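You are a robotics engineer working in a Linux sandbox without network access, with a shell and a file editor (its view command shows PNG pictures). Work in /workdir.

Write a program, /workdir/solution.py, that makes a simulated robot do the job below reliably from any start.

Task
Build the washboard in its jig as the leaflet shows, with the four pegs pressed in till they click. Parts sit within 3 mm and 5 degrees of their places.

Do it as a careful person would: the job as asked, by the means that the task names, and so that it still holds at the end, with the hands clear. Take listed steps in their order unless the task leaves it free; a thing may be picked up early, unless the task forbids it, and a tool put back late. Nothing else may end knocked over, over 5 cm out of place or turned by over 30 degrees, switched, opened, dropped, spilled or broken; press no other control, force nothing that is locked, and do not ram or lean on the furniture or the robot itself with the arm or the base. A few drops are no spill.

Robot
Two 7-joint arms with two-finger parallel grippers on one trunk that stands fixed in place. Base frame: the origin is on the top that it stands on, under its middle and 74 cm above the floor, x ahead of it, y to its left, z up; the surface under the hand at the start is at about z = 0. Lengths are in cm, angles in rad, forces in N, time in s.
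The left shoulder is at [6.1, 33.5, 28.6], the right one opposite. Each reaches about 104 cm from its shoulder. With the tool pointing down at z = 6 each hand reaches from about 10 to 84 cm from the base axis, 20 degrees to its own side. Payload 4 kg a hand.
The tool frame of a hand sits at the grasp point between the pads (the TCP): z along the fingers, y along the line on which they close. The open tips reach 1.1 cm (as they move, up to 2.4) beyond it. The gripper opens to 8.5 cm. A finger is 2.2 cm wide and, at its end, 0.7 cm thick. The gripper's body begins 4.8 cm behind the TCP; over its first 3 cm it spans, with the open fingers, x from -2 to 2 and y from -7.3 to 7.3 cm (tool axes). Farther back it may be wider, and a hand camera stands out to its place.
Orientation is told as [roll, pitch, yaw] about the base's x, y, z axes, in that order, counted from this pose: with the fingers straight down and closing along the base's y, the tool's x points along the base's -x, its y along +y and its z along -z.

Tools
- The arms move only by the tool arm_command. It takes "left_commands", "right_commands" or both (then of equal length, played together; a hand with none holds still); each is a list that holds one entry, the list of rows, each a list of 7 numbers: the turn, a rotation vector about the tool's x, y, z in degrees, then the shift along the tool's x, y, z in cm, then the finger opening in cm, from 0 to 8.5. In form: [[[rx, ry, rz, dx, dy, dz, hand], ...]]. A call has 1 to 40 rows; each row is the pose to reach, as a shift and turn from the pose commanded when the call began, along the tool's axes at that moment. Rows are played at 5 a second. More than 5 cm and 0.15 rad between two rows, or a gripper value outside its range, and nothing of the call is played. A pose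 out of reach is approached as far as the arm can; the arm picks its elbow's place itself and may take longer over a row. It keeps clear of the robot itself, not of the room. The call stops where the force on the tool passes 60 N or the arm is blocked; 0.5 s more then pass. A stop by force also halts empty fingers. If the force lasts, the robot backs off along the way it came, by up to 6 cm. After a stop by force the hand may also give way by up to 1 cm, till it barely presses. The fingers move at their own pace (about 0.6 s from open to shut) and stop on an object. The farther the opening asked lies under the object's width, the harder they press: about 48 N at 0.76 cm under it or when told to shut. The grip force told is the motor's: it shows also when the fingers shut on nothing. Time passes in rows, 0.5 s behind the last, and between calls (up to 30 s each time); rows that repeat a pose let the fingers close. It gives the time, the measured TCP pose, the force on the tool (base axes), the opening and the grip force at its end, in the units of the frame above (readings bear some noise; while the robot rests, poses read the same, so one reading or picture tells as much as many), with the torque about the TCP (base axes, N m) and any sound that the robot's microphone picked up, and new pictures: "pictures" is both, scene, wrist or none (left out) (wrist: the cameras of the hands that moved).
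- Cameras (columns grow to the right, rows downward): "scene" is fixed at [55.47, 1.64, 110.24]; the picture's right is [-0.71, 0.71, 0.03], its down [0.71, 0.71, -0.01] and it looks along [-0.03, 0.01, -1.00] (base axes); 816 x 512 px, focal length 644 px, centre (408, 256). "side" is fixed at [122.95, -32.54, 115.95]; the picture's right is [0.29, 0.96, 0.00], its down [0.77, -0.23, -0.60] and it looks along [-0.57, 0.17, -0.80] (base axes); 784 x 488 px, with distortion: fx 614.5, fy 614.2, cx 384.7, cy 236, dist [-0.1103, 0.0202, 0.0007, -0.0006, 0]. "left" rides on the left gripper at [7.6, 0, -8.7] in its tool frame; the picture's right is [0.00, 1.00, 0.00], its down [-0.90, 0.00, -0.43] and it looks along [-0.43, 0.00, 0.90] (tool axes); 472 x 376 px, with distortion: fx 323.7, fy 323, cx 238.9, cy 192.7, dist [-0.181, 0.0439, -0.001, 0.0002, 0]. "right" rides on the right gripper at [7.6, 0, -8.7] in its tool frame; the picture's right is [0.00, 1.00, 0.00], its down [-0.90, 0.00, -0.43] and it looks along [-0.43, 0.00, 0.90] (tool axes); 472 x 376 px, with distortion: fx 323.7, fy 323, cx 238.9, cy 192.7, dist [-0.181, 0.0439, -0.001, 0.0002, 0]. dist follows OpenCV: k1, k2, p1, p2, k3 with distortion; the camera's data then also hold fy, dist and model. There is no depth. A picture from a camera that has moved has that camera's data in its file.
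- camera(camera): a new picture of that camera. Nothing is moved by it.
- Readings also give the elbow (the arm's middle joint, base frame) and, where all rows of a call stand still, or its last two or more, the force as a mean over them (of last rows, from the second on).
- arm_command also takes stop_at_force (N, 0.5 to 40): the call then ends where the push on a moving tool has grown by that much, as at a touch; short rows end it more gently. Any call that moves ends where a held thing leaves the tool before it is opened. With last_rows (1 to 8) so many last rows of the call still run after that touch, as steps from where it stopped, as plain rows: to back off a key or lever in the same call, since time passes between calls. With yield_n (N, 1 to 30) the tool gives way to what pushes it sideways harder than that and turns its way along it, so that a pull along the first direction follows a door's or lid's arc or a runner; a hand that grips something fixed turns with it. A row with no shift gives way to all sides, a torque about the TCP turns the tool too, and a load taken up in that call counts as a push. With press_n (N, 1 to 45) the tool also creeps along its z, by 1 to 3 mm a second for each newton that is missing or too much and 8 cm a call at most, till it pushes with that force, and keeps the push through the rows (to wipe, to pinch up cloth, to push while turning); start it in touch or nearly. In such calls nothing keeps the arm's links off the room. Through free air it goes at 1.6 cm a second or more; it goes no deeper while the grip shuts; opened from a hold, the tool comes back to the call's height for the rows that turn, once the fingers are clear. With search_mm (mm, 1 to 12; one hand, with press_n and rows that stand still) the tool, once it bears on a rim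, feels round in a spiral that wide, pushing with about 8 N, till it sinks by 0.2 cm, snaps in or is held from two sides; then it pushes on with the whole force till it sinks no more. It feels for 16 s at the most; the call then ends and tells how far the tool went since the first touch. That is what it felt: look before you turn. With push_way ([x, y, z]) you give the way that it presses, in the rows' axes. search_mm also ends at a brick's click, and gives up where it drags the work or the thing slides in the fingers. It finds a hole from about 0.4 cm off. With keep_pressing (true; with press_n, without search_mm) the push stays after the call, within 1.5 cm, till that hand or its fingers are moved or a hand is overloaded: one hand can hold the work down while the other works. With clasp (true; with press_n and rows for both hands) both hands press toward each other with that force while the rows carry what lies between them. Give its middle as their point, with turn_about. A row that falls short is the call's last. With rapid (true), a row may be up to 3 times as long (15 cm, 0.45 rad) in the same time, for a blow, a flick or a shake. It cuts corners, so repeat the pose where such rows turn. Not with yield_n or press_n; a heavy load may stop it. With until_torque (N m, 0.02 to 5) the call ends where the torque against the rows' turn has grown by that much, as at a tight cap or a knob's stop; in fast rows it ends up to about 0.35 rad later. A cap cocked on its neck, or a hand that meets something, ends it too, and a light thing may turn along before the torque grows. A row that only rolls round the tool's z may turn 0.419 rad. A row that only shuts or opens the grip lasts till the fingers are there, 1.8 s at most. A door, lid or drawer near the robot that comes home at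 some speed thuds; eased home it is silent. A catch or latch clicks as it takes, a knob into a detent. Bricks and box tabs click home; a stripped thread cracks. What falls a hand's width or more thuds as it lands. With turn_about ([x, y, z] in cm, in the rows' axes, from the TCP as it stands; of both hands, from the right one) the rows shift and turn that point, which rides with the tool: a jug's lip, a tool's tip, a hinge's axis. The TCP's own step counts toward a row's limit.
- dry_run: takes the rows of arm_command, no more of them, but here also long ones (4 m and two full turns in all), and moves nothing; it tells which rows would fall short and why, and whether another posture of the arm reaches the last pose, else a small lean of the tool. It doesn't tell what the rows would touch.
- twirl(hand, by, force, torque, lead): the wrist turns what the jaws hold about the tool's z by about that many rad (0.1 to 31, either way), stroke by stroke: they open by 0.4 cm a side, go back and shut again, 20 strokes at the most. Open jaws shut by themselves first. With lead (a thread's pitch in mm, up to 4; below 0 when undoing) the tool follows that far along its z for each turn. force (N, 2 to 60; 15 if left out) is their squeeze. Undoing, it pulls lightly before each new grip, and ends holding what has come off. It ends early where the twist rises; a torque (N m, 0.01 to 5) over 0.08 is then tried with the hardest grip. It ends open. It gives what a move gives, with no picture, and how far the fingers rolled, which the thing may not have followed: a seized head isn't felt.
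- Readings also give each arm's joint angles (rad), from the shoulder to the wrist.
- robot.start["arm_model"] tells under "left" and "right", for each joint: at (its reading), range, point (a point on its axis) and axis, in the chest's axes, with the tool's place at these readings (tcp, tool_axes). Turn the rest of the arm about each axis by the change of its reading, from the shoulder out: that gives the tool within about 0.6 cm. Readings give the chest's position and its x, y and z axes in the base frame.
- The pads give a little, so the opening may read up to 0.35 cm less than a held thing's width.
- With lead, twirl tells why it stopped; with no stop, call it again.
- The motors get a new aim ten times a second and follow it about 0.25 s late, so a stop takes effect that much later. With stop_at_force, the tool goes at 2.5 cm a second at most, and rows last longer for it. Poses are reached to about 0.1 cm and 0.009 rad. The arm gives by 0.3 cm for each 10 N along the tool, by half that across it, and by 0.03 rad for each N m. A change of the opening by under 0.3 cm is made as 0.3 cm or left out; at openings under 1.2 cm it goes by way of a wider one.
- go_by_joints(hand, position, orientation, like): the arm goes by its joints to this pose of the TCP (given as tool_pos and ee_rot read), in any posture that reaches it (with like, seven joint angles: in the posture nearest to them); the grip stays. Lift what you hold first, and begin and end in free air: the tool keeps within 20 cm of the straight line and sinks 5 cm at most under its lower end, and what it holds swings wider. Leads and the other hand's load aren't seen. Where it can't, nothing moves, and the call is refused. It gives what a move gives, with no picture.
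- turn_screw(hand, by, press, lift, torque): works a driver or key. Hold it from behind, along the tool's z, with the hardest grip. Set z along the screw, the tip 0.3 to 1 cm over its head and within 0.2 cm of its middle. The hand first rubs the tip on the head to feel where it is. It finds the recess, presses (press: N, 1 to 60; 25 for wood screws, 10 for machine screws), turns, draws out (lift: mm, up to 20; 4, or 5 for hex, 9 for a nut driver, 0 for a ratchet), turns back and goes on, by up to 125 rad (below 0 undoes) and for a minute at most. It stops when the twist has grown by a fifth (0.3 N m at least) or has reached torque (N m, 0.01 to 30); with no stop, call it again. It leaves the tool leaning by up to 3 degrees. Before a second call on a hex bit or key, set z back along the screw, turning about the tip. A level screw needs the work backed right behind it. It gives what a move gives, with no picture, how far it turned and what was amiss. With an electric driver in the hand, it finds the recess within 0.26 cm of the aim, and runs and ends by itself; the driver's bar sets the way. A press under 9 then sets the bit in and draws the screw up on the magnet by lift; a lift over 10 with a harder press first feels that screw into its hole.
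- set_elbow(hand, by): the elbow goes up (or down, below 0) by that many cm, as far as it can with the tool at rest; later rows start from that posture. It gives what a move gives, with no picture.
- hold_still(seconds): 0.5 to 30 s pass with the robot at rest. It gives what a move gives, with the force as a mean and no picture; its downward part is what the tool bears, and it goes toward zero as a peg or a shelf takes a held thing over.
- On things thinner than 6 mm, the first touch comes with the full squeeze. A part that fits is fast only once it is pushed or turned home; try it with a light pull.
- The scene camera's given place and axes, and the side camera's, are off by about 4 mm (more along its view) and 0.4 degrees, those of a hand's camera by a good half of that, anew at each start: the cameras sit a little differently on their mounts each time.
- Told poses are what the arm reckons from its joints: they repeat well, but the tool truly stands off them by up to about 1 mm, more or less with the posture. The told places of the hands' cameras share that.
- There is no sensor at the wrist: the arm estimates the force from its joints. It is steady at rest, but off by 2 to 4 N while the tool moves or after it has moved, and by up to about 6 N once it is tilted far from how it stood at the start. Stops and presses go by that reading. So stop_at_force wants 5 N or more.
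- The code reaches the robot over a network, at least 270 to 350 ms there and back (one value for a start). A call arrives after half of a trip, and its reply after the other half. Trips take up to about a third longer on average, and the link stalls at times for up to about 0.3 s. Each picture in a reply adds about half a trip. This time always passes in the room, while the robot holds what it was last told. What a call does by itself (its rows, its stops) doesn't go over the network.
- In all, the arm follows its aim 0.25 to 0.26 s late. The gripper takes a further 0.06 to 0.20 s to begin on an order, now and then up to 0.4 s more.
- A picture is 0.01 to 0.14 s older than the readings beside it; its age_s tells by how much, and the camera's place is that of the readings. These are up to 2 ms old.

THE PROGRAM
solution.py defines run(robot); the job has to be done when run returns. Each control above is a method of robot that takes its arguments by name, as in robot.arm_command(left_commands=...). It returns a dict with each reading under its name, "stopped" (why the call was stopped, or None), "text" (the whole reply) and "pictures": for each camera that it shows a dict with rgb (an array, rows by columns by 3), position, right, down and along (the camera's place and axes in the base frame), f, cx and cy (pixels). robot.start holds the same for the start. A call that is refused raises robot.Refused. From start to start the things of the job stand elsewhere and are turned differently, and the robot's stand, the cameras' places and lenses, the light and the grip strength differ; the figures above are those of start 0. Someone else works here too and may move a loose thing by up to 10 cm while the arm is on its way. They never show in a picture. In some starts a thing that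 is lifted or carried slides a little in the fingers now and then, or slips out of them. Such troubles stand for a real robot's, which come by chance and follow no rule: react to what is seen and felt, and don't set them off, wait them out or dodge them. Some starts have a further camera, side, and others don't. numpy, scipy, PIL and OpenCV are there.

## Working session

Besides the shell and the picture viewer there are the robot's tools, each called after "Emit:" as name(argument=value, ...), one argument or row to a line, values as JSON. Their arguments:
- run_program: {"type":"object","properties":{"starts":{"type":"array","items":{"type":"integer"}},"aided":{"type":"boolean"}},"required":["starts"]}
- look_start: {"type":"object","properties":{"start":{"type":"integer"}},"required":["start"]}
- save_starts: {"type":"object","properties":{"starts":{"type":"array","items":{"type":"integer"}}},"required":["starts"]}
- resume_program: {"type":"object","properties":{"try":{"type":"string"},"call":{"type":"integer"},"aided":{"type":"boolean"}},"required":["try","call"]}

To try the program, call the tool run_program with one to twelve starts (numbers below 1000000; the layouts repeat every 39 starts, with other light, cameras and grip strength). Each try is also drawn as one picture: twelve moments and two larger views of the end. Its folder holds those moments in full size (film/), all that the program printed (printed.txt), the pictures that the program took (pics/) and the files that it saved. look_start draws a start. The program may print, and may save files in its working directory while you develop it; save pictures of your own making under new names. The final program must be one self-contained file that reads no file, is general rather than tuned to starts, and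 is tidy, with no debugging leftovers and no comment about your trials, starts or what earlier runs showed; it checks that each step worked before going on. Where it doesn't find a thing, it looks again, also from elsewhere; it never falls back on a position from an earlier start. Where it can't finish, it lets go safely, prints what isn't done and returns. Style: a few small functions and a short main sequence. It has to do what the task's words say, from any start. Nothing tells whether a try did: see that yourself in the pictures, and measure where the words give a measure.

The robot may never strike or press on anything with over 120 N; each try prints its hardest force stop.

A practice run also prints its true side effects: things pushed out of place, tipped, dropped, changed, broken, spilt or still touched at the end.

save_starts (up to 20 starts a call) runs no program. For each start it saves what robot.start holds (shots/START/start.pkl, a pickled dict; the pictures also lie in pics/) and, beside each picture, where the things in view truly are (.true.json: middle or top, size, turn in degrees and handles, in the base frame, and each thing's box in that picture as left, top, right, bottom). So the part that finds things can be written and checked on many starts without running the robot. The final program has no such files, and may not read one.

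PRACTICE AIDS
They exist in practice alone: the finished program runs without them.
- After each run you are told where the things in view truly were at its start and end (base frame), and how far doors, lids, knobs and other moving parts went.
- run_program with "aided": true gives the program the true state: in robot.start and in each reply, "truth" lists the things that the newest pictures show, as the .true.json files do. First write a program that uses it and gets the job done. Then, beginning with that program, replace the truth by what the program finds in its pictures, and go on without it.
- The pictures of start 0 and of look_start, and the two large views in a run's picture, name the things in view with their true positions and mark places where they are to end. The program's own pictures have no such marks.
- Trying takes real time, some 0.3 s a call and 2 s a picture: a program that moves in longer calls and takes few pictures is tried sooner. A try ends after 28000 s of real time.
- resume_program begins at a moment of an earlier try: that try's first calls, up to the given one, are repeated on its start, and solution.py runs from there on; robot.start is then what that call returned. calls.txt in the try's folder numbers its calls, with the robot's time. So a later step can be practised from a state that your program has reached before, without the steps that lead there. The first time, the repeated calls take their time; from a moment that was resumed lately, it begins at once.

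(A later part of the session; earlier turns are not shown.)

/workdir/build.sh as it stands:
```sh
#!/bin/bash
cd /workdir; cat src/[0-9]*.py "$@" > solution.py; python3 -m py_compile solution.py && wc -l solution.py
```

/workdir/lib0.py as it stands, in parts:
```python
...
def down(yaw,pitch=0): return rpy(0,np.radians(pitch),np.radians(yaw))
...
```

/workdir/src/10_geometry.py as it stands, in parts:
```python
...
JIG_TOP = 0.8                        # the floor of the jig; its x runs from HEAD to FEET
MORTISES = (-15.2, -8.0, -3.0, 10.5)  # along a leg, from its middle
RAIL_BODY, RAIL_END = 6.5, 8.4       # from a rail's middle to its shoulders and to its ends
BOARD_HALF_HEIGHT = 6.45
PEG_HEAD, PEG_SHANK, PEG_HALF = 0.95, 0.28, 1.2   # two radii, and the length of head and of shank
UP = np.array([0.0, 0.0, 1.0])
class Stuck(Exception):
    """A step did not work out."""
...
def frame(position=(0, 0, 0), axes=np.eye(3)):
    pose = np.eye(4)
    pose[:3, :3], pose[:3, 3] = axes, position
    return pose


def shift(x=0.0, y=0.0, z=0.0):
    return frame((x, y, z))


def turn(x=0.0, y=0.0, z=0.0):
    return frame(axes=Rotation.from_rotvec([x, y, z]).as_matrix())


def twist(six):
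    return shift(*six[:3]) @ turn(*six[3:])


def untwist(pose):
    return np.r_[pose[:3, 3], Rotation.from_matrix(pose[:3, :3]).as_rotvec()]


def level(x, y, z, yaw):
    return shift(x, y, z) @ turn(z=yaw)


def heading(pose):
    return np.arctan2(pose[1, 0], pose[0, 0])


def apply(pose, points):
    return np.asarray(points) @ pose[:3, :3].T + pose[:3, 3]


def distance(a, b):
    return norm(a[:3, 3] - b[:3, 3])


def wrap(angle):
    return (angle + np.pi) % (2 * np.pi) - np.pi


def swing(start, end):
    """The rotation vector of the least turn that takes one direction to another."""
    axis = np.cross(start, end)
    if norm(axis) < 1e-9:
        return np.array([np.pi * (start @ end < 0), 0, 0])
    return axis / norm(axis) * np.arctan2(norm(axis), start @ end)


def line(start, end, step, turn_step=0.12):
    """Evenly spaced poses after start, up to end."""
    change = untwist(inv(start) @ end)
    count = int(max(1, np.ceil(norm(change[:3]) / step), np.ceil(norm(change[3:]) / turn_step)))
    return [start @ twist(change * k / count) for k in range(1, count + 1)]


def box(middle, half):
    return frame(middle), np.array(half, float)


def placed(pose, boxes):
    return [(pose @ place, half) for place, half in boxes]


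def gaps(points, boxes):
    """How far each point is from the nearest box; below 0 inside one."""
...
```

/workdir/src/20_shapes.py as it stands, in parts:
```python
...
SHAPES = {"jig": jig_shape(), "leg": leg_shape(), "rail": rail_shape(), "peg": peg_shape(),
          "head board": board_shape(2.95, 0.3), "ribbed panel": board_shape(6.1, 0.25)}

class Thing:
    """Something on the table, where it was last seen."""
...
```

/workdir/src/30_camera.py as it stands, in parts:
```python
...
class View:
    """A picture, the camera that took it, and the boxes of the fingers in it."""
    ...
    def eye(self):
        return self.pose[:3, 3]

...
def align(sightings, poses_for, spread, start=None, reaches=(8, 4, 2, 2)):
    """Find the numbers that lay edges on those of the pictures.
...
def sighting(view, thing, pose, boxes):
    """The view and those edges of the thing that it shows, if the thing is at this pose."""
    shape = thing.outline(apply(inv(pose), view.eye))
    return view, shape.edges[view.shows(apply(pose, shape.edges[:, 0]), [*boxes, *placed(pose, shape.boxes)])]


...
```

```bash
cd /workdir; cat > src/40_arm.py <<'E'
# ---------------------------------------------------------------- arms

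DOWN = frame(axes=np.diag([-1.0, 1.0, -1.0]))   # the tool at roll, pitch and yaw 0
OPEN = 8.5


def tip_reach(opening):
    """How far the finger tips reach beyond the TCP."""
    return np.interp(opening, [0, 2.5, 4.5, 6.5, 8.5], [2.4, 2.33, 2.12, 1.72, 1.1])


def finger_boxes(opening):
    """What the fingers hide from the hand's camera, in the tool's frame."""
    tip, half = tip_reach(opening), opening / 2
    return [box((0, side * y, z), size) for side in (-1, 1) for y, z, size in (
        (half + 0.35, tip - 1.9, (1.15, 0.45, 2.0)), (half + 1.0, tip - 2.3, (0.95, 0.45, 1.8)),
        (half + 1.9, tip - 5.6, (1.9, 1.9, 2.1)))]


def hand_balls(opening):
    """Balls (x, y, z, radius) that stand for the hand, in the tool's frame."""
    tip, half = tip_reach(opening), opening / 2
    finger = [(x, half + y, tip - z, 0.04) for x in np.linspace(-1.1, 1.1, 5)
              for y, z in ((0, 0), (0.7, 0), (0, 0.7), (1.3, 0.7), (0, 1.5), (1.3, 1.5))]
    finger += [(x, half + 0.65, tip - z, 0.7) for x in (-0.5, 0.5) for z in (2.2, 3.2)]
    finger += [(x, y, z, 1.0) for x in (-0.8, 0.8) for y, z in (
        (half + 1.0, tip - 4.5), (half + 2.2, tip - 4.8), (3.2 + 0.7 * half, tip - 6.5), (5.4 + 0.25 * half, -6.8))]
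    body = [(0, 0, -6.9, 2.1), (-4.2, 0, -10, 2.6), (8, 0, -10, 2.5), (6, -2.5, -15, 3), (6, 2.5, -15, 3)]
    body += [(0, 0, -z, 4.3 if z < 20 else 5.5) for z in (11, 15, 19, 23, 27, 31)]
    return np.array([*finger, *np.multiply(finger, [1, -1, 1, 1]), *body])


class Arm:
    """One arm: its readings, its reach and its plain moves."""

    def __init__(self, robot, hand):
        self.robot, self.hand, self.reply = robot, hand, robot.start
        self.aim, self.opening = self.pose, OPEN
        self.camera = inv(self.pose) @ View(robot.start["pictures"][hand]).told
        self.mount = np.eye(4)               # the camera's true pose in its told one
        self.load, self.hold = None, None    # what is in the hand, and its pose in the tool's frame
        model = robot.start["arm_model"][hand]
        shoulder, elbow, wrist = np.array(model["point"])[[1, 3, 5]]
        self.shoulder = shoulder + robot.start["chest position"]
        self.lengths = norm(elbow - shoulder), norm(wrist - elbow), norm(model["tcp"] - wrist)
        self.signs, turned = [], np.eye(3)
        for axis, angle in zip(model["axis"], model["at"]):
            straight = turned.T @ axis
            self.signs.append(np.sign(straight.sum()))
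            turned = turned @ turn(*straight * angle)[:3, :3]

    def reading(self, name):
        return self.reply[f"{self.hand}_{name}"]

    @property
    def pose(self):
        return frame(self.reading("tool_pos"), Rotation.from_euler("xyz", self.reading("ee_rot")).as_matrix()) @ DOWN

    @property
    def gap(self):
        return self.reading("finger_gap")

    def posture(self, poses):
        """For an array of tool poses, with the elbow up: joint angles, elbow, wrist, and room left in the joints."""
        upper, fore, hand = self.lengths
        wrist = poses[:, :3, 3] - hand * poses[:, :3, 2]
        out = wrist - self.shoulder
        span, bearing = norm(out, axis=1), np.arctan2(out[:, 1], out[:, 0])
        bend = np.arccos(np.clip((span ** 2 - upper ** 2 - fore ** 2) / (2 * upper * fore), -1, 1))
        lean = np.arccos(out[:, 2] / span) - np.arctan2(fore * np.sin(bend), upper + fore * np.cos(bend))
        elbow = self.shoulder + Rotation.from_euler("ZY", np.c_[bearing, lean]).apply(upper * UP)
        rest = Rotation.from_euler("ZY", np.c_[bearing, lean + bend]).inv().as_matrix() @ poses[:, :3, :3]
        roll, flex = np.arctan2(rest[:, 1, 2], rest[:, 0, 2]), np.arccos(np.clip(rest[:, 2, 2], -1, 1))
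        spin = np.arctan2(-rest[:, 2, 1], rest[:, 2, 0])
        room = np.min([(upper + fore - 0.9 - span) / 10, (span - 30) / 10, 1.9 - np.abs(roll),
                       flex - 0.35, 1.97 - flex, 2.8 - np.abs(spin)], axis=0)
        return np.c_[bearing, lean, 0 * lean, bend, roll, flex, spin] * self.signs, elbow, wrist, room

    def drawn_in(self, poses):
        """The poses, with those beyond the arm's reach moved level toward the shoulder."""
        upper, fore, hand = self.lengths
        out = poses[:, :3, 3] - hand * poses[:, :3, 2] - self.shoulder
        radius = norm(out[:, :2], axis=1)
        limit = np.sqrt(np.maximum((upper + fore - 1.0) ** 2 - out[:, 2] ** 2, 1)) - 0.6 * np.maximum(out[:, 2] - 27, 0)
        poses = poses.copy()
        poses[:, :2, 3] -= out[:, :2] * np.maximum(0, 1 - limit / radius)[:, None]
        return poses

    def clearance(self, poses, opening, boxes, carried=np.zeros((0, 4))):
        """For an array of tool poses: how near hand, arm and carried balls come to the boxes."""
        _, elbow, wrist, _ = self.posture(poses)
        balls = np.r_[hand_balls(opening), carried]
        centres = balls[:, :3] @ poses[:, :3, :3].transpose(0, 2, 1) + poses[:, None, :3, 3]
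        links = np.stack([elbow + (end - elbow) * k for end in (wrist, self.shoulder) for k in (0.2, 0.4, 0.6, 0.8)], 1)
        return np.minimum((gaps(centres, boxes) - balls[:, 3]).min(1), gaps(links, boxes).min(1) - 5)

    def play(self, poses, **options):
        """Run through the poses; True if nothing stopped the arm."""
        for first in range(0, len(poses), 24):
            changes = [untwist(inv(self.aim) @ pose) for pose in poses[first:first + 24]]
            rows = [[*np.degrees(six[3:]).tolist(), *six[:3].tolist(), float(self.opening)] for six in changes]
            self.reply = self.robot.arm_command(**{f"{self.hand}_commands": [rows]}, **options)
            done = not self.reply["stopped"] and "out of reach" not in self.reply["text"]
            self.aim = poses[first:first + 24][-1] if done and "press_n" not in options else self.pose
            if self.load:
                self.load.pose = self.pose @ self.hold
            if not done:
                return False
        return True

    def arrive(self, poses):
        """Run through poses in free air, and learn from where the arm ends how its aim lies."""
        if not self.play([*poses, poses[-1]]):
            raise Stuck(f"the {self.hand} arm was stopped on its way: {self.reply['stopped'] or 'out of reach'}")
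        error = untwist(inv(self.aim) @ self.pose)
        self.aim = self.aim @ twist(error * (1 if norm(error[:3]) > 0.2 else 0.4))

    def go(self, pose, step=2.5):
        self.arrive(line(self.aim, pose, step))

    def feel(self, pose, force, step=0.12):
        """Move gently to the pose; True if it met no such force."""
        return self.play(line(self.aim, pose, step), stop_at_force=force)

    def set_opening(self, opening):
        self.opening = opening
        self.play([self.aim] * 3)

    def go_by_joints(self, pose):
        angles = Rotation.from_matrix((pose @ DOWN)[:3, :3]).as_euler("xyz")
        self.reply = self.robot.go_by_joints(hand=self.hand, position=pose[:3, 3].tolist(), orientation=angles.tolist(),
                                             like=self.posture(pose[None])[0][0].tolist())
        self.aim = self.pose

    def look(self):
        picture = self.robot.camera(camera=self.hand)["pictures"][self.hand]
        tool = View(picture).told @ inv(self.camera)
        return View(picture, self.mount, tool, placed(tool, finger_boxes(self.gap)))

    def looking_at(self, point, axes, away):
        """The tool pose with these axes that has the point in the middle of the picture, so far away."""
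        camera = frame(axes=axes[:3, :3]) @ self.camera
        return frame(point - away * camera[:3, 2] - camera[:3, 3], axes[:3, :3])


def box_points(boxes, spacing=1.5):
    """Balls of no size that cover the boxes."""
    balls = [np.zeros((0, 4))]
    for place, half in boxes:
        grid = list(product(*(np.linspace(-size, size, int(2 * size / spacing) + 2) for size in half)))
        balls.append(np.c_[apply(place, grid), np.zeros(len(grid))])
    return np.concatenate(balls)


def lean_and_yaw(pose):
    lean = swing(-UP, pose[:3, 2])
    return lean, heading(turn(*-lean) @ pose @ DOWN)


def arch(start, end, height, winding):
    """Poses that rise to a height, cross over while they turn the given way round, and come down."""
    (lean, yaw), (end_lean, end_yaw) = lean_and_yaw(start), lean_and_yaw(end)
    spin = wrap(end_yaw - yaw) + 2 * np.pi * winding
    top, end_top = shift(z=height - start[2, 3]) @ start, shift(z=height - end[2, 3]) @ end
    count = int(max(distance(top, end_top) / 2.5, (abs(spin) + norm(end_lean - lean)) / 0.13)) + 1
    across = [frame(top[:3, 3] + k * (end_top - top)[:3, 3]) @ turn(*lean + k * (end_lean - lean))
              @ turn(z=yaw + k * spin) @ DOWN for k in np.linspace(0, 1, count + 1)[1:]]
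    return np.array([*line(start, top, 2.5), *across, *line(end_top, end, 2.5)])


def route(arm, start, end, boxes):
    """A free way from one tool pose to another, as low as may be; None if there is none."""
    carried = box_points(placed(arm.hold, arm.load.shape.boxes) if arm.load else [])
    lowest = max(start[2, 3], end[2, 3])
    spin = wrap(lean_and_yaw(end)[1] - lean_and_yaw(start)[1])
    for margin, height, winding in product((1.5, 0.5), np.arange(lowest, max(lowest, 42) + 1, 3), (0, -np.sign(spin))):
        poses = arm.drawn_in(arch(start, end, height, winding))
        poses[-1] = end
        if arm.posture(poses)[3].min() < min(0, arm.posture(start[None])[3][0]) - 0.1:
            continue
        from_ends = np.minimum(*(norm(poses[:, :3, 3] - pose[:3, 3], axis=1) for pose in (start, end)))
        if np.all(arm.clearance(poses, arm.opening, boxes, carried) > np.minimum(margin, 0.25 * from_ends - 0.3)):
            return [pose for a, b in zip([start, *poses], poses) for pose in line(a, b, 4.5, 0.14)]
    return None


E
cat > src/60_work.py <<'E'
# ---------------------------------------------------------------- the bench

TABLE = box((50, 0, -10), (200, 200, 10))
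RESTING = (0.4, 0.4, 0.1, 0.004, 0.004, 0.04)   # how far a thing that stands may be from where it was seen
IN_HAND = (0.4, 0.06, 0.4, 0.01, 0.06, 0.01)    # the same in the fingers, along and about the tool's axes
HOVER = 7.0


class Bench:
    """The arms and all that is known of the things on the table."""

    def __init__(self, robot):
        self.robot = robot
        self.arms = [Arm(robot, "left"), Arm(robot, "right")]
        self.things = []

    def all(self, kind, built=None):
        return [thing for thing in self.things if thing.kind == kind and built in (None, thing.built)]

    def boxes(self, *but):
        return [one for thing in self.things if thing not in but for one in thing.boxes()]

    def solids(self, *but):
        return [TABLE, *self.boxes(*but)]

    def rest_pose(self, arm):
        side = np.sign(arm.shoulder[1])
        return level(*(arm.shoulder[:2] + [34, 8 * side]), 40, side * np.pi / 2) @ DOWN

    def travel(self, arm, pose):
        """Take the arm to the pose clear of everything, with the other arm out of the way."""
        for other in self.arms:
            if other is not arm and distance(other.aim, self.rest_pose(other)) > 1:
                self.travel_alone(other, self.rest_pose(other))
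        self.travel_alone(arm, pose)

    def travel_alone(self, arm, pose):
        poses = route(arm, arm.aim, pose, self.solids(arm.load))
        if poses is None:
            raise Stuck(f"the {arm.hand} arm has no free way")
        arm.arrive(poses)

    def measure(self, views, thing, spread=RESTING):
        """Correct the pose of a thing; True if the pictures bear it out."""
        pose, support = fit(views, thing, spread, self.boxes(thing))
        if support > 0.4:
            thing.pose = pose
        return support > 0.4

    def measure_load(self, arm, view):
        """Correct how the load sits in the hand; True if the picture bears it out."""
        arm.load.pose = view.tool @ arm.hold
        pose, support = fit([view], arm.load, IN_HAND, pivot=view.tool)
        if support > 0.4:
            arm.load.pose, arm.hold = pose, inv(view.tool) @ pose
        return support > 0.4


# ---------------------------------------------------------------- grasps

WIDTHS = {"leg": 3.2, "rail": 2.4, "head board": 0.6, "ribbed panel": 0.6, "peg": 2 * PEG_HEAD}


def grasps(thing):
    """Ways to take the thing: tool poses in its frame, each with what speaks against it."""
    tips = shift(z=-tip_reach(WIDTHS[thing.kind]))
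    ways = (np.eye(4), turn(z=np.pi))
    if thing.kind == "leg":
        return [(shift(x, z=-0.6) @ way @ DOWN @ tips, 0.1 * abs(x)) for x in (0, -1.5, 1.5, -3, 3) for way in ways]
    if thing.kind == "peg":
        return [(shift(z=0.15) @ turn(z=yaw) @ DOWN @ tips, 0) for yaw in np.arange(0, 2 * np.pi, np.pi / 12)]
    top = RAIL_END - 3.3 if thing.kind == "rail" else BOARD_HALF_HEIGHT - 1.0
    return [(shift(z=top) @ way @ DOWN @ turn(y=tilt), abs(tilt)) for way in ways for tilt in (0, -0.25, 0.25)]


def plan(bench, thing, goals, lift, depth):
    """The best arm, grasp and goal for moving the thing."""
    opening = WIDTHS[thing.kind] + 1.2
    solids, options = bench.solids(thing), []
    for arm, (grasp, cost), goal in product(bench.arms, grasps(thing), range(len(goals))):
        take, put = thing.pose @ grasp, goals[goal] @ grasp
        room = arm.posture(np.array([take, shift(z=lift) @ take, put, shift(z=depth + 1) @ put]))[3].min()
        if room > 0:
            options.append((cost - min(room, 0.6), arm, grasp, goal, take, put))
    for _, arm, grasp, goal, take, put in sorted(options, key=lambda option: option[0]):
        if arm.clearance(np.array([take, shift(z=2) @ take, put]), opening, solids).min() > 0.05:
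            return arm, grasp, goal
    raise Stuck(f"no way to grasp the {thing.kind}")


def raised(arm, pose, by):
    return arm.drawn_in((shift(z=by) @ pose)[None])[0]


def pick(bench, thing, arm, grasp, lift):
    arm.opening = WIDTHS[thing.kind] + 2.5
    bench.travel(arm, raised(arm, thing.pose @ grasp, HOVER + (2 if thing.kind == "rail" else 0)))
    if not bench.measure([arm.look()], thing):
        raise Stuck(f"the {thing.kind} is not where it was")
    arm.opening = WIDTHS[thing.kind] + 1.2
    take = thing.pose @ grasp
    arm.go(raised(arm, take, 6 if thing.kind == "rail" else 3.5))
    if not arm.feel(take, 10, step=0.4):
        raise Stuck(f"the fingers met something beside the {thing.kind}")
    arm.set_opening(0)
    if abs(arm.gap - WIDTHS[thing.kind] + 0.15) > 0.3:
        raise Stuck(f"the fingers missed the {thing.kind}")
    arm.load, arm.hold = thing, inv(arm.pose) @ thing.pose
    arm.hold[1, 3] = 0
    arm.go(shift(z=lift) @ arm.aim, step=1)


def release(arm):
    arm.set_opening(WIDTHS[arm.load.kind] + 1.2)
    arm.load = None


def put(bench, arm, where, supports, depth, hover):
    thing = arm.load
    bench.travel(arm, raised(arm, where() @ inv(arm.hold), depth + hover))
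    for height in (depth + 1.0, depth + 0.3):
        view = arm.look()
        if not bench.measure_load(arm, view):
            raise Stuck(f"the {thing.kind} has moved in the hand")
        for support in supports:
            bench.measure([view], support)
        arm.go(shift(z=height) @ where() @ inv(arm.hold))
    arm.feel(shift(z=-0.25) @ where() @ inv(arm.hold), 8)
    left = thing.pose[2, 3] - where()[2, 3]
    if left > 0.15:
        raise Stuck(f"the {thing.kind} stopped {left:.2f} cm short")
    release(arm)
    arm.go(shift(z=4) @ arm.aim)
    arm.opening = 5
    arm.go(raised(arm, arm.aim, 4))
    thing.built = bench.measure([arm.look()], thing)


def move(bench, thing, where, variants, supports, lift, depth, hover=4):
    arm, grasp, k = plan(bench, thing, [where() @ variant for variant in variants], lift, depth)
    pick(bench, thing, arm, grasp, lift)
    put(bench, arm, lambda: where() @ variants[k], supports, depth, hover)


EITHER_WAY = [np.eye(4), turn(z=np.pi)]


def between(a, b, z):
    along = b[:3, 3] - a[:3, 3]
    return level(*(a[:2, 3] + b[:2, 3]) / 2, z, np.arctan2(along[1], along[0]))


def build(bench):
    jig, = bench.all("jig")
    lower, upper = sorted(bench.all("leg"), key=lambda leg: distance(leg.pose, jig.pose))
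    move(bench, lower, lambda: jig.pose @ shift(z=JIG_TOP + 1), [np.eye(4)], [jig], 2, 1.2)
    rails = bench.all("rail")
    for rail, x in zip(rails, MORTISES):
        move(bench, rail, lambda: lower.pose @ shift(x, z=1 + RAIL_BODY), EITHER_WAY, [lower], 2.5, 1.9, 5)
    for kind, pair in (("head board", rails[:2]), ("ribbed panel", rails[2:])):
        move(bench, bench.all(kind)[0], lambda: between(pair[0].pose, pair[1].pose, lower.pose[2, 3] + 1 + BOARD_HALF_HEIGHT), EITHER_WAY, pair, 3, 15, 2)
    def top():
        tops = np.array([apply(rail.pose, RAIL_END * UP) for rail in rails])
        xs = np.array(MORTISES) - np.mean(MORTISES)
        along = xs @ tops
        return level(*tops.mean(0)[:2], tops[:, 2].mean() - 0.9, np.arctan2(along[1], along[0])) @ shift(-np.mean(MORTISES))
    move(bench, upper, top, [np.eye(4)], rails, 2, 1.9)
    for rail, peg in zip(rails, bench.all("peg")):
        move(bench, peg, lambda: rail.pose @ shift(z=RAIL_END + 0.1), [turn(z=yaw) for yaw in np.arange(0, 6.2, np.pi / 2)], [rail], 2, 1.3, 3)


E
mkdir -p dev; cat > dev/log.py <<'E'

# ======== DEV HOOKS
import pickle as _pk, os as _os
np.set_printoptions(precision=2,suppress=True,linewidth=200)
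_N=[0]; _B=[None]
def _s(T):
    u=untwist(T); return '[%.2f %.2f %.2f | %.1f %.1f %.1f]'%(*u[:3],*np.degrees(u[3:]))
def _t(T):
    l,y=lean_and_yaw(T); return '[%.2f %.2f %.2f | lean %.1f %.1f yaw %.1f]'%(*T[:3,3],*np.degrees(l[:2]),np.degrees(y))
_play=Arm.play
def _logplay(self,poses,**o):
    ok=_play(self,poses,**o);r=self.reply;h=self.hand
    ex=[l for l in r['text'].split('\n') if not l.startswith(('left_','right_','time','chest','left joints allow','right joints allow','stops so'))]
    e=untwist(inv(poses[-1])@self.pose)
    print('  t%.0f %s n%d %s err[%.2f %.2f %.2f|%.1f %.1f %.1f] F%s gap %.2f/%.0f q3=%.1f q7=%.1f'%(r['time'],h[0],len(poses),_t(self.pose),*e[:3],*np.degrees(e[3:]),r[h+'_contact_force'],self.gap,r[h+'_grasp_force'],r[h+'_joint angles'][2],r[h+'_joint angles'][6]),o or '',' | '.join(ex)[:400])
    return ok
Arm.play=_logplay
_look=Arm.look
def _loglook(self):
    v=_look(self);_N[0]+=1;v.n=_N[0]
    return v
Arm.look=_loglook
_vinit=View.__init__
def _loginit(self,picture,*a,**k):
    _vinit(self,picture,*a,**k);self.pic=picture
View.__init__=_loginit
_fit=fit;_F=[0]
def fit(views,thing,spread,boxes=(),pivot=None,**k):
    pose,sup=_fit(views,thing,spread,boxes,pivot,**k)
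    if _QUIET[0]: return pose,sup
    pv=thing.pose if pivot is None else pivot
    _F[0]+=1
    print('    fit#%d %s%s views %s sup %.2f -> %s delta %s'%(_F[0],thing.kind,'' if pivot is None else ' INHAND',[getattr(v,'n',0) for v in views],sup,_s(pose),_s(inv(pv)@pose@inv(thing.pose)@pv)))
    for v in views:
        if not hasattr(v,'saved') and hasattr(v,'n'):
            v.saved=1;_pk.dump(dict(pic=v.pic,mount=inv(v.told)@v.pose,tool=v.tool,fingers=v.fingers),open('view%03d.pkl'%v.n,'wb'))
    _FITS.append(dict(views=[getattr(v,'n',0) for v in views],kind=thing.kind,prior=thing.pose,pose=pose,sup=sup,spread=spread,boxes=list(boxes),pivot=pivot,k=k))
    _pk.dump(_FITS,open('fits.pkl','wb'))
    return pose,sup
_FITS=[];_QUIET=[0]
E
cat > dev/aided.py <<'E'
def run(robot):
    bench=Bench(robot)
    names={'washboard jig':'jig','washboard leg':'leg','washboard rail':'rail','peg':'peg','head board':'head board','ribbed panel':'ribbed panel'}
    tr=robot.start['truth']; tr=tr['things'] if isinstance(tr,dict) else tr
    for t in tr:
        if t['name'] in names:
            k=names[t['name']];c=list(t['centre'])
            if k=='jig': c[2]=0
            bench.things.append(Thing(k,level(*c,np.radians(t['yaw']))))
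    for arm in bench.arms:
        arm.go(shift(z=40-arm.pose[2,3])@arm.drawn_in(arm.pose[None])[0])
    for arm in bench.arms:
        arm.go_by_joints(bench.rest_pose(arm));print(arm.reading('joint angles'),arm.posture(arm.pose[None])[0],arm.reply['time'])
    # calibration
    jig,=bench.all('jig')
    for arm in bench.arms:
        views=[]
        b=np.arctan2(*(jig.pose[:3,3]-arm.shoulder)[1::-1])
        for yaw in (1.0,np.pi-.7,np.pi+.7,2*np.pi-1.0)[::int(np.sign(arm.shoulder[1]))]:
            bench.travel(arm,arm.drawn_in((level(*(jig.pose[:2,3]+[6,0]),22,b+yaw)@DOWN)[None])[0]);views.append(arm.look())
        things=[jig,*bench.all('leg')]
        x=np.zeros(6+4*len(things))
        for reaches in ((8,4),(2,2,2)):
            items=[(v,t,k) for v in views for k,t in enumerate(things)]
            S=[sighting(v,t,t.pose,bench.boxes(t)) for v,t,k in items]
            items=[i for i,s in zip(items,S) if len(s[1])>10];S=[s for s in S if len(s[1])>10]
            def pf(x):
                M=twist(x[:6]);P=[t.pose@level(*x[6+4*k:10+4*k]) for k,t in enumerate(things)]
                return [inv(v.told@M)@P[k] for v,t,k in items]
            x,sup=align(S,pf,[.25]*3+[.005]*3+[.3,.3,.02,.03]*len(things),x,reaches)
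        arm.mount=twist(x[:6]);print('mount',_s(arm.mount),x[3:6]*1000,x[6:],sup)
    try: build(bench)
    except Stuck as e: print('STUCK',e)
E
./build.sh dev/log.py dev/aided.py
```

```text
800 solution.py
```

Emit:
run_program(
  starts=[12],
  aided=true,
)

```text
start 12: the program ran to its end; ended at 104 s after 39 calls; force stops 0; side effects: wb leg is still touched; picture: runs/010_start12/film.png
truly, at the start (base frame, cm): washboard jig middle [46.0, -3.0, 1.0], turned 90.0 degrees; washboard leg middle [65.5, -0.6, 1.8], turned 90.0 degrees; washboard leg middle [58.9, -0.6, 1.8], turned 90.0 degrees; washboard rail middle [59.1, -36.2, 9.4], turned 90.0 degrees; washboard rail middle [52.7, -36.2, 9.4], turned 90.0 degrees; washboard rail middle [46.3, -36.2, 9.4], turned 90.0 degrees; washboard rail middle [39.9, -36.2, 9.4], turned 90.0 degrees; head board middle [52.3, 29.6, 7.3], turned 95.0 degrees; ribbed panel middle [44.1, 28.9, 7.3], turned 95.0 degrees; peg middle [59.1, -29.4, 2.2], turned 90.0 degrees; peg middle [52.7, -29.4, 2.2], turned 90.0 degrees; peg middle [46.3, -29.4, 2.2], turned 90.0 degrees; peg middle [39.9, -29.4, 2.2], turned 90.0 degrees; washboard leaflet middle [20.3, -3.7, 13.3], turned 102.0 degrees; rail board middle [49.5, -33.0, 1.5], turned 90.0 degrees; leg board middle [62.2, -0.6, 0.4], turned 90.0 degrees
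truly, at the end (base frame, cm): washboard jig middle [46.0, -3.0, 1.0], turned 90.0 degrees; washboard leg middle [65.5, -0.6, 1.8], turned 90.0 degrees; washboard leg middle [46.0, -3.1, 2.4], turned 90.0 degrees; washboard rail middle [59.1, -36.2, 9.4], turned 90.0 degrees; washboard rail middle [52.7, -36.2, 9.4], turned 90.0 degrees; washboard rail middle [46.3, -36.2, 9.4], turned 90.0 degrees; washboard rail middle [39.9, -36.2, 9.4], turned 90.0 degrees; head board middle [52.3, 29.6, 7.3], turned 95.0 degrees; ribbed panel middle [44.1, 28.9, 7.3], turned 95.0 degrees; peg middle [59.1, -29.4, 2.2], turned 90.0 degrees; peg middle [52.7, -29.4, 2.2], turned 90.0 degrees; peg middle [46.3, -29.4, 2.2], turned 90.0 degrees; peg middle [39.9, -29.4, 2.2], turned 90.0 degrees; leg board middle [62.2, -0.6, 0.4], turned 90.0 degrees; washboard leaflet middle [20.3, -3.7, 13.3], turned 102.0 degrees; rail board middle [49.5, -33.0, 1.5], turned 90.0 degrees
lean -0.2 0.0 yaw 94.8] err[-0.02 0.04 0.02|-0.1 0.2 -0.2] F[1.3, -2.7, -0.4] gap 8.51/0 q3=0.6 q7=-1.8  
mount [-0.35 0.15 0.11 | -0.2 0.1 0.2] [-3.85  1.84  2.89] [-0.04  0.05  0.06  0.01  0.04  0.06 -0.02  0.01 -0.04  0.05 -0.04  0.01] [0.87 0.81 0.86 0.82 0.88 0.81 1.   0.59 0.86 0.62 0.92 0.9  0.88 0.91 0.94 0.95 0.97 0.94]
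  t78 r n34 [39.91 -41.53 40.07 | lean 0.0 0.0 yaw -90.0] err[0.01 -0.06 -0.07|0.0 0.0 0.0] F[-0.1, -1.7, -0.3] gap 8.51/0 q3=0.4 q7=1.9  
  t87 l n33 [58.89 -0.64 10.46 | lean 0.2 0.2 yaw 89.9] err[0.04 0.01 -0.00|-0.2 -0.2 0.1] F[0.6, -0.2, 0.5] gap 5.72/0 q3=0.2 q7=1.1  
    fit#1 leg views [9] sup 0.75 -> [58.88 -0.65 1.74 | 0.1 -0.1 90.5] delta [-0.05 0.02 -0.06 | 0.0 -0.1 0.5]
  t89 l n3 [58.95 -0.68 6.90 | lean 0.2 0.0 yaw 90.4] err[0.03 -0.07 -0.00|0.0 -0.1 0.1] F[0.7, -0.9, 0.7] gap 4.44/0 q3=0.2 q7=1.1  
  t91 l n9 [58.91 -0.63 3.38 | lean 0.1 0.0 yaw 90.4] err[-0.02 -0.03 0.02|0.0 -0.0 0.1] F[0.8, 0.5, 2.0] gap 4.44/0 q3=0.2 q7=1.1 {'stop_at_force': 10} 
  t93 l n3 [58.92 -0.63 3.43 | lean 0.1 0.0 yaw 90.4] err[-0.02 -0.04 -0.03|0.0 -0.0 0.1] F[0.9, 0.0, 2.1] gap 3.19/36 q3=0.2 q7=1.1  
  t94 l n3 [58.87 -0.66 5.43 | lean 0.1 0.0 yaw 90.4] err[0.01 0.01 -0.03|0.0 -0.0 0.1] F[0.6, -0.8, -1.2] gap 3.19/36 q3=0.2 q7=1.1  
  t97 l n10 [45.98 -2.96 8.66 | lean -0.1 0.1 yaw 90.0] err[-0.02 0.02 0.03|-0.1 0.1 -0.1] F[1.4, 0.3, -1.3] gap 3.19/36 q3=0.2 q7=1.0  
    fit#2 leg INHAND views [10] sup 0.79 -> [45.96 -2.99 6.95 | 0.1 0.2 90.1] delta [-0.08 -0.01 0.03 | -0.1 0.1 0.0]
    fit#3 jig views [10] sup 0.68 -> [46.00 -3.00 0.11 | -0.0 0.0 90.0] delta [0.00 0.00 0.11 | -0.0 0.0 0.0]
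  t99 l n3 [46.03 -3.06 5.86 | lean 0.2 -0.3 yaw 90.0] err[0.00 -0.04 -0.04|0.2 -0.1 -0.0] F[0.7, 0.1, 0.1] gap 3.19/36 q3=0.2 q7=1.0  
    fit#4 leg INHAND views [11] sup 1.00 -> [46.01 -3.09 4.16 | 0.2 -0.2 90.1] delta [0.00 -0.00 -0.01 | -0.1 -0.0 -0.0]
    fit#5 jig views [11] sup 0.90 -> [45.96 -3.00 0.10 | 0.0 -0.0 90.1] delta [-0.00 0.03 -0.01 | 0.0 -0.0 0.1]
  t101 l n2 [45.94 -3.06 5.12 | lean -0.2 -0.3 yaw 90.0] err[0.00 0.02 -0.01|0.0 0.3 0.0] F[0.6, -1.4, -0.1] gap 3.19/35 q3=0.2 q7=1.0  
  t104 l n15 [45.94 -3.06 4.02 | lean -0.3 -0.3 yaw 90.0] err[0.00 0.01 -0.66|0.0 0.3 0.0] F[0.8, 0.3, -0.7] gap 3.19/36 q3=0.2 q7=1.0 {'stop_at_force': 8} stopped in row 13 (left hand): the force on the tool changed by as much as was asked; the commanded pose now lies on the row's line, as far along as the tool got
STUCK the leg stopped 0.41 cm short
```

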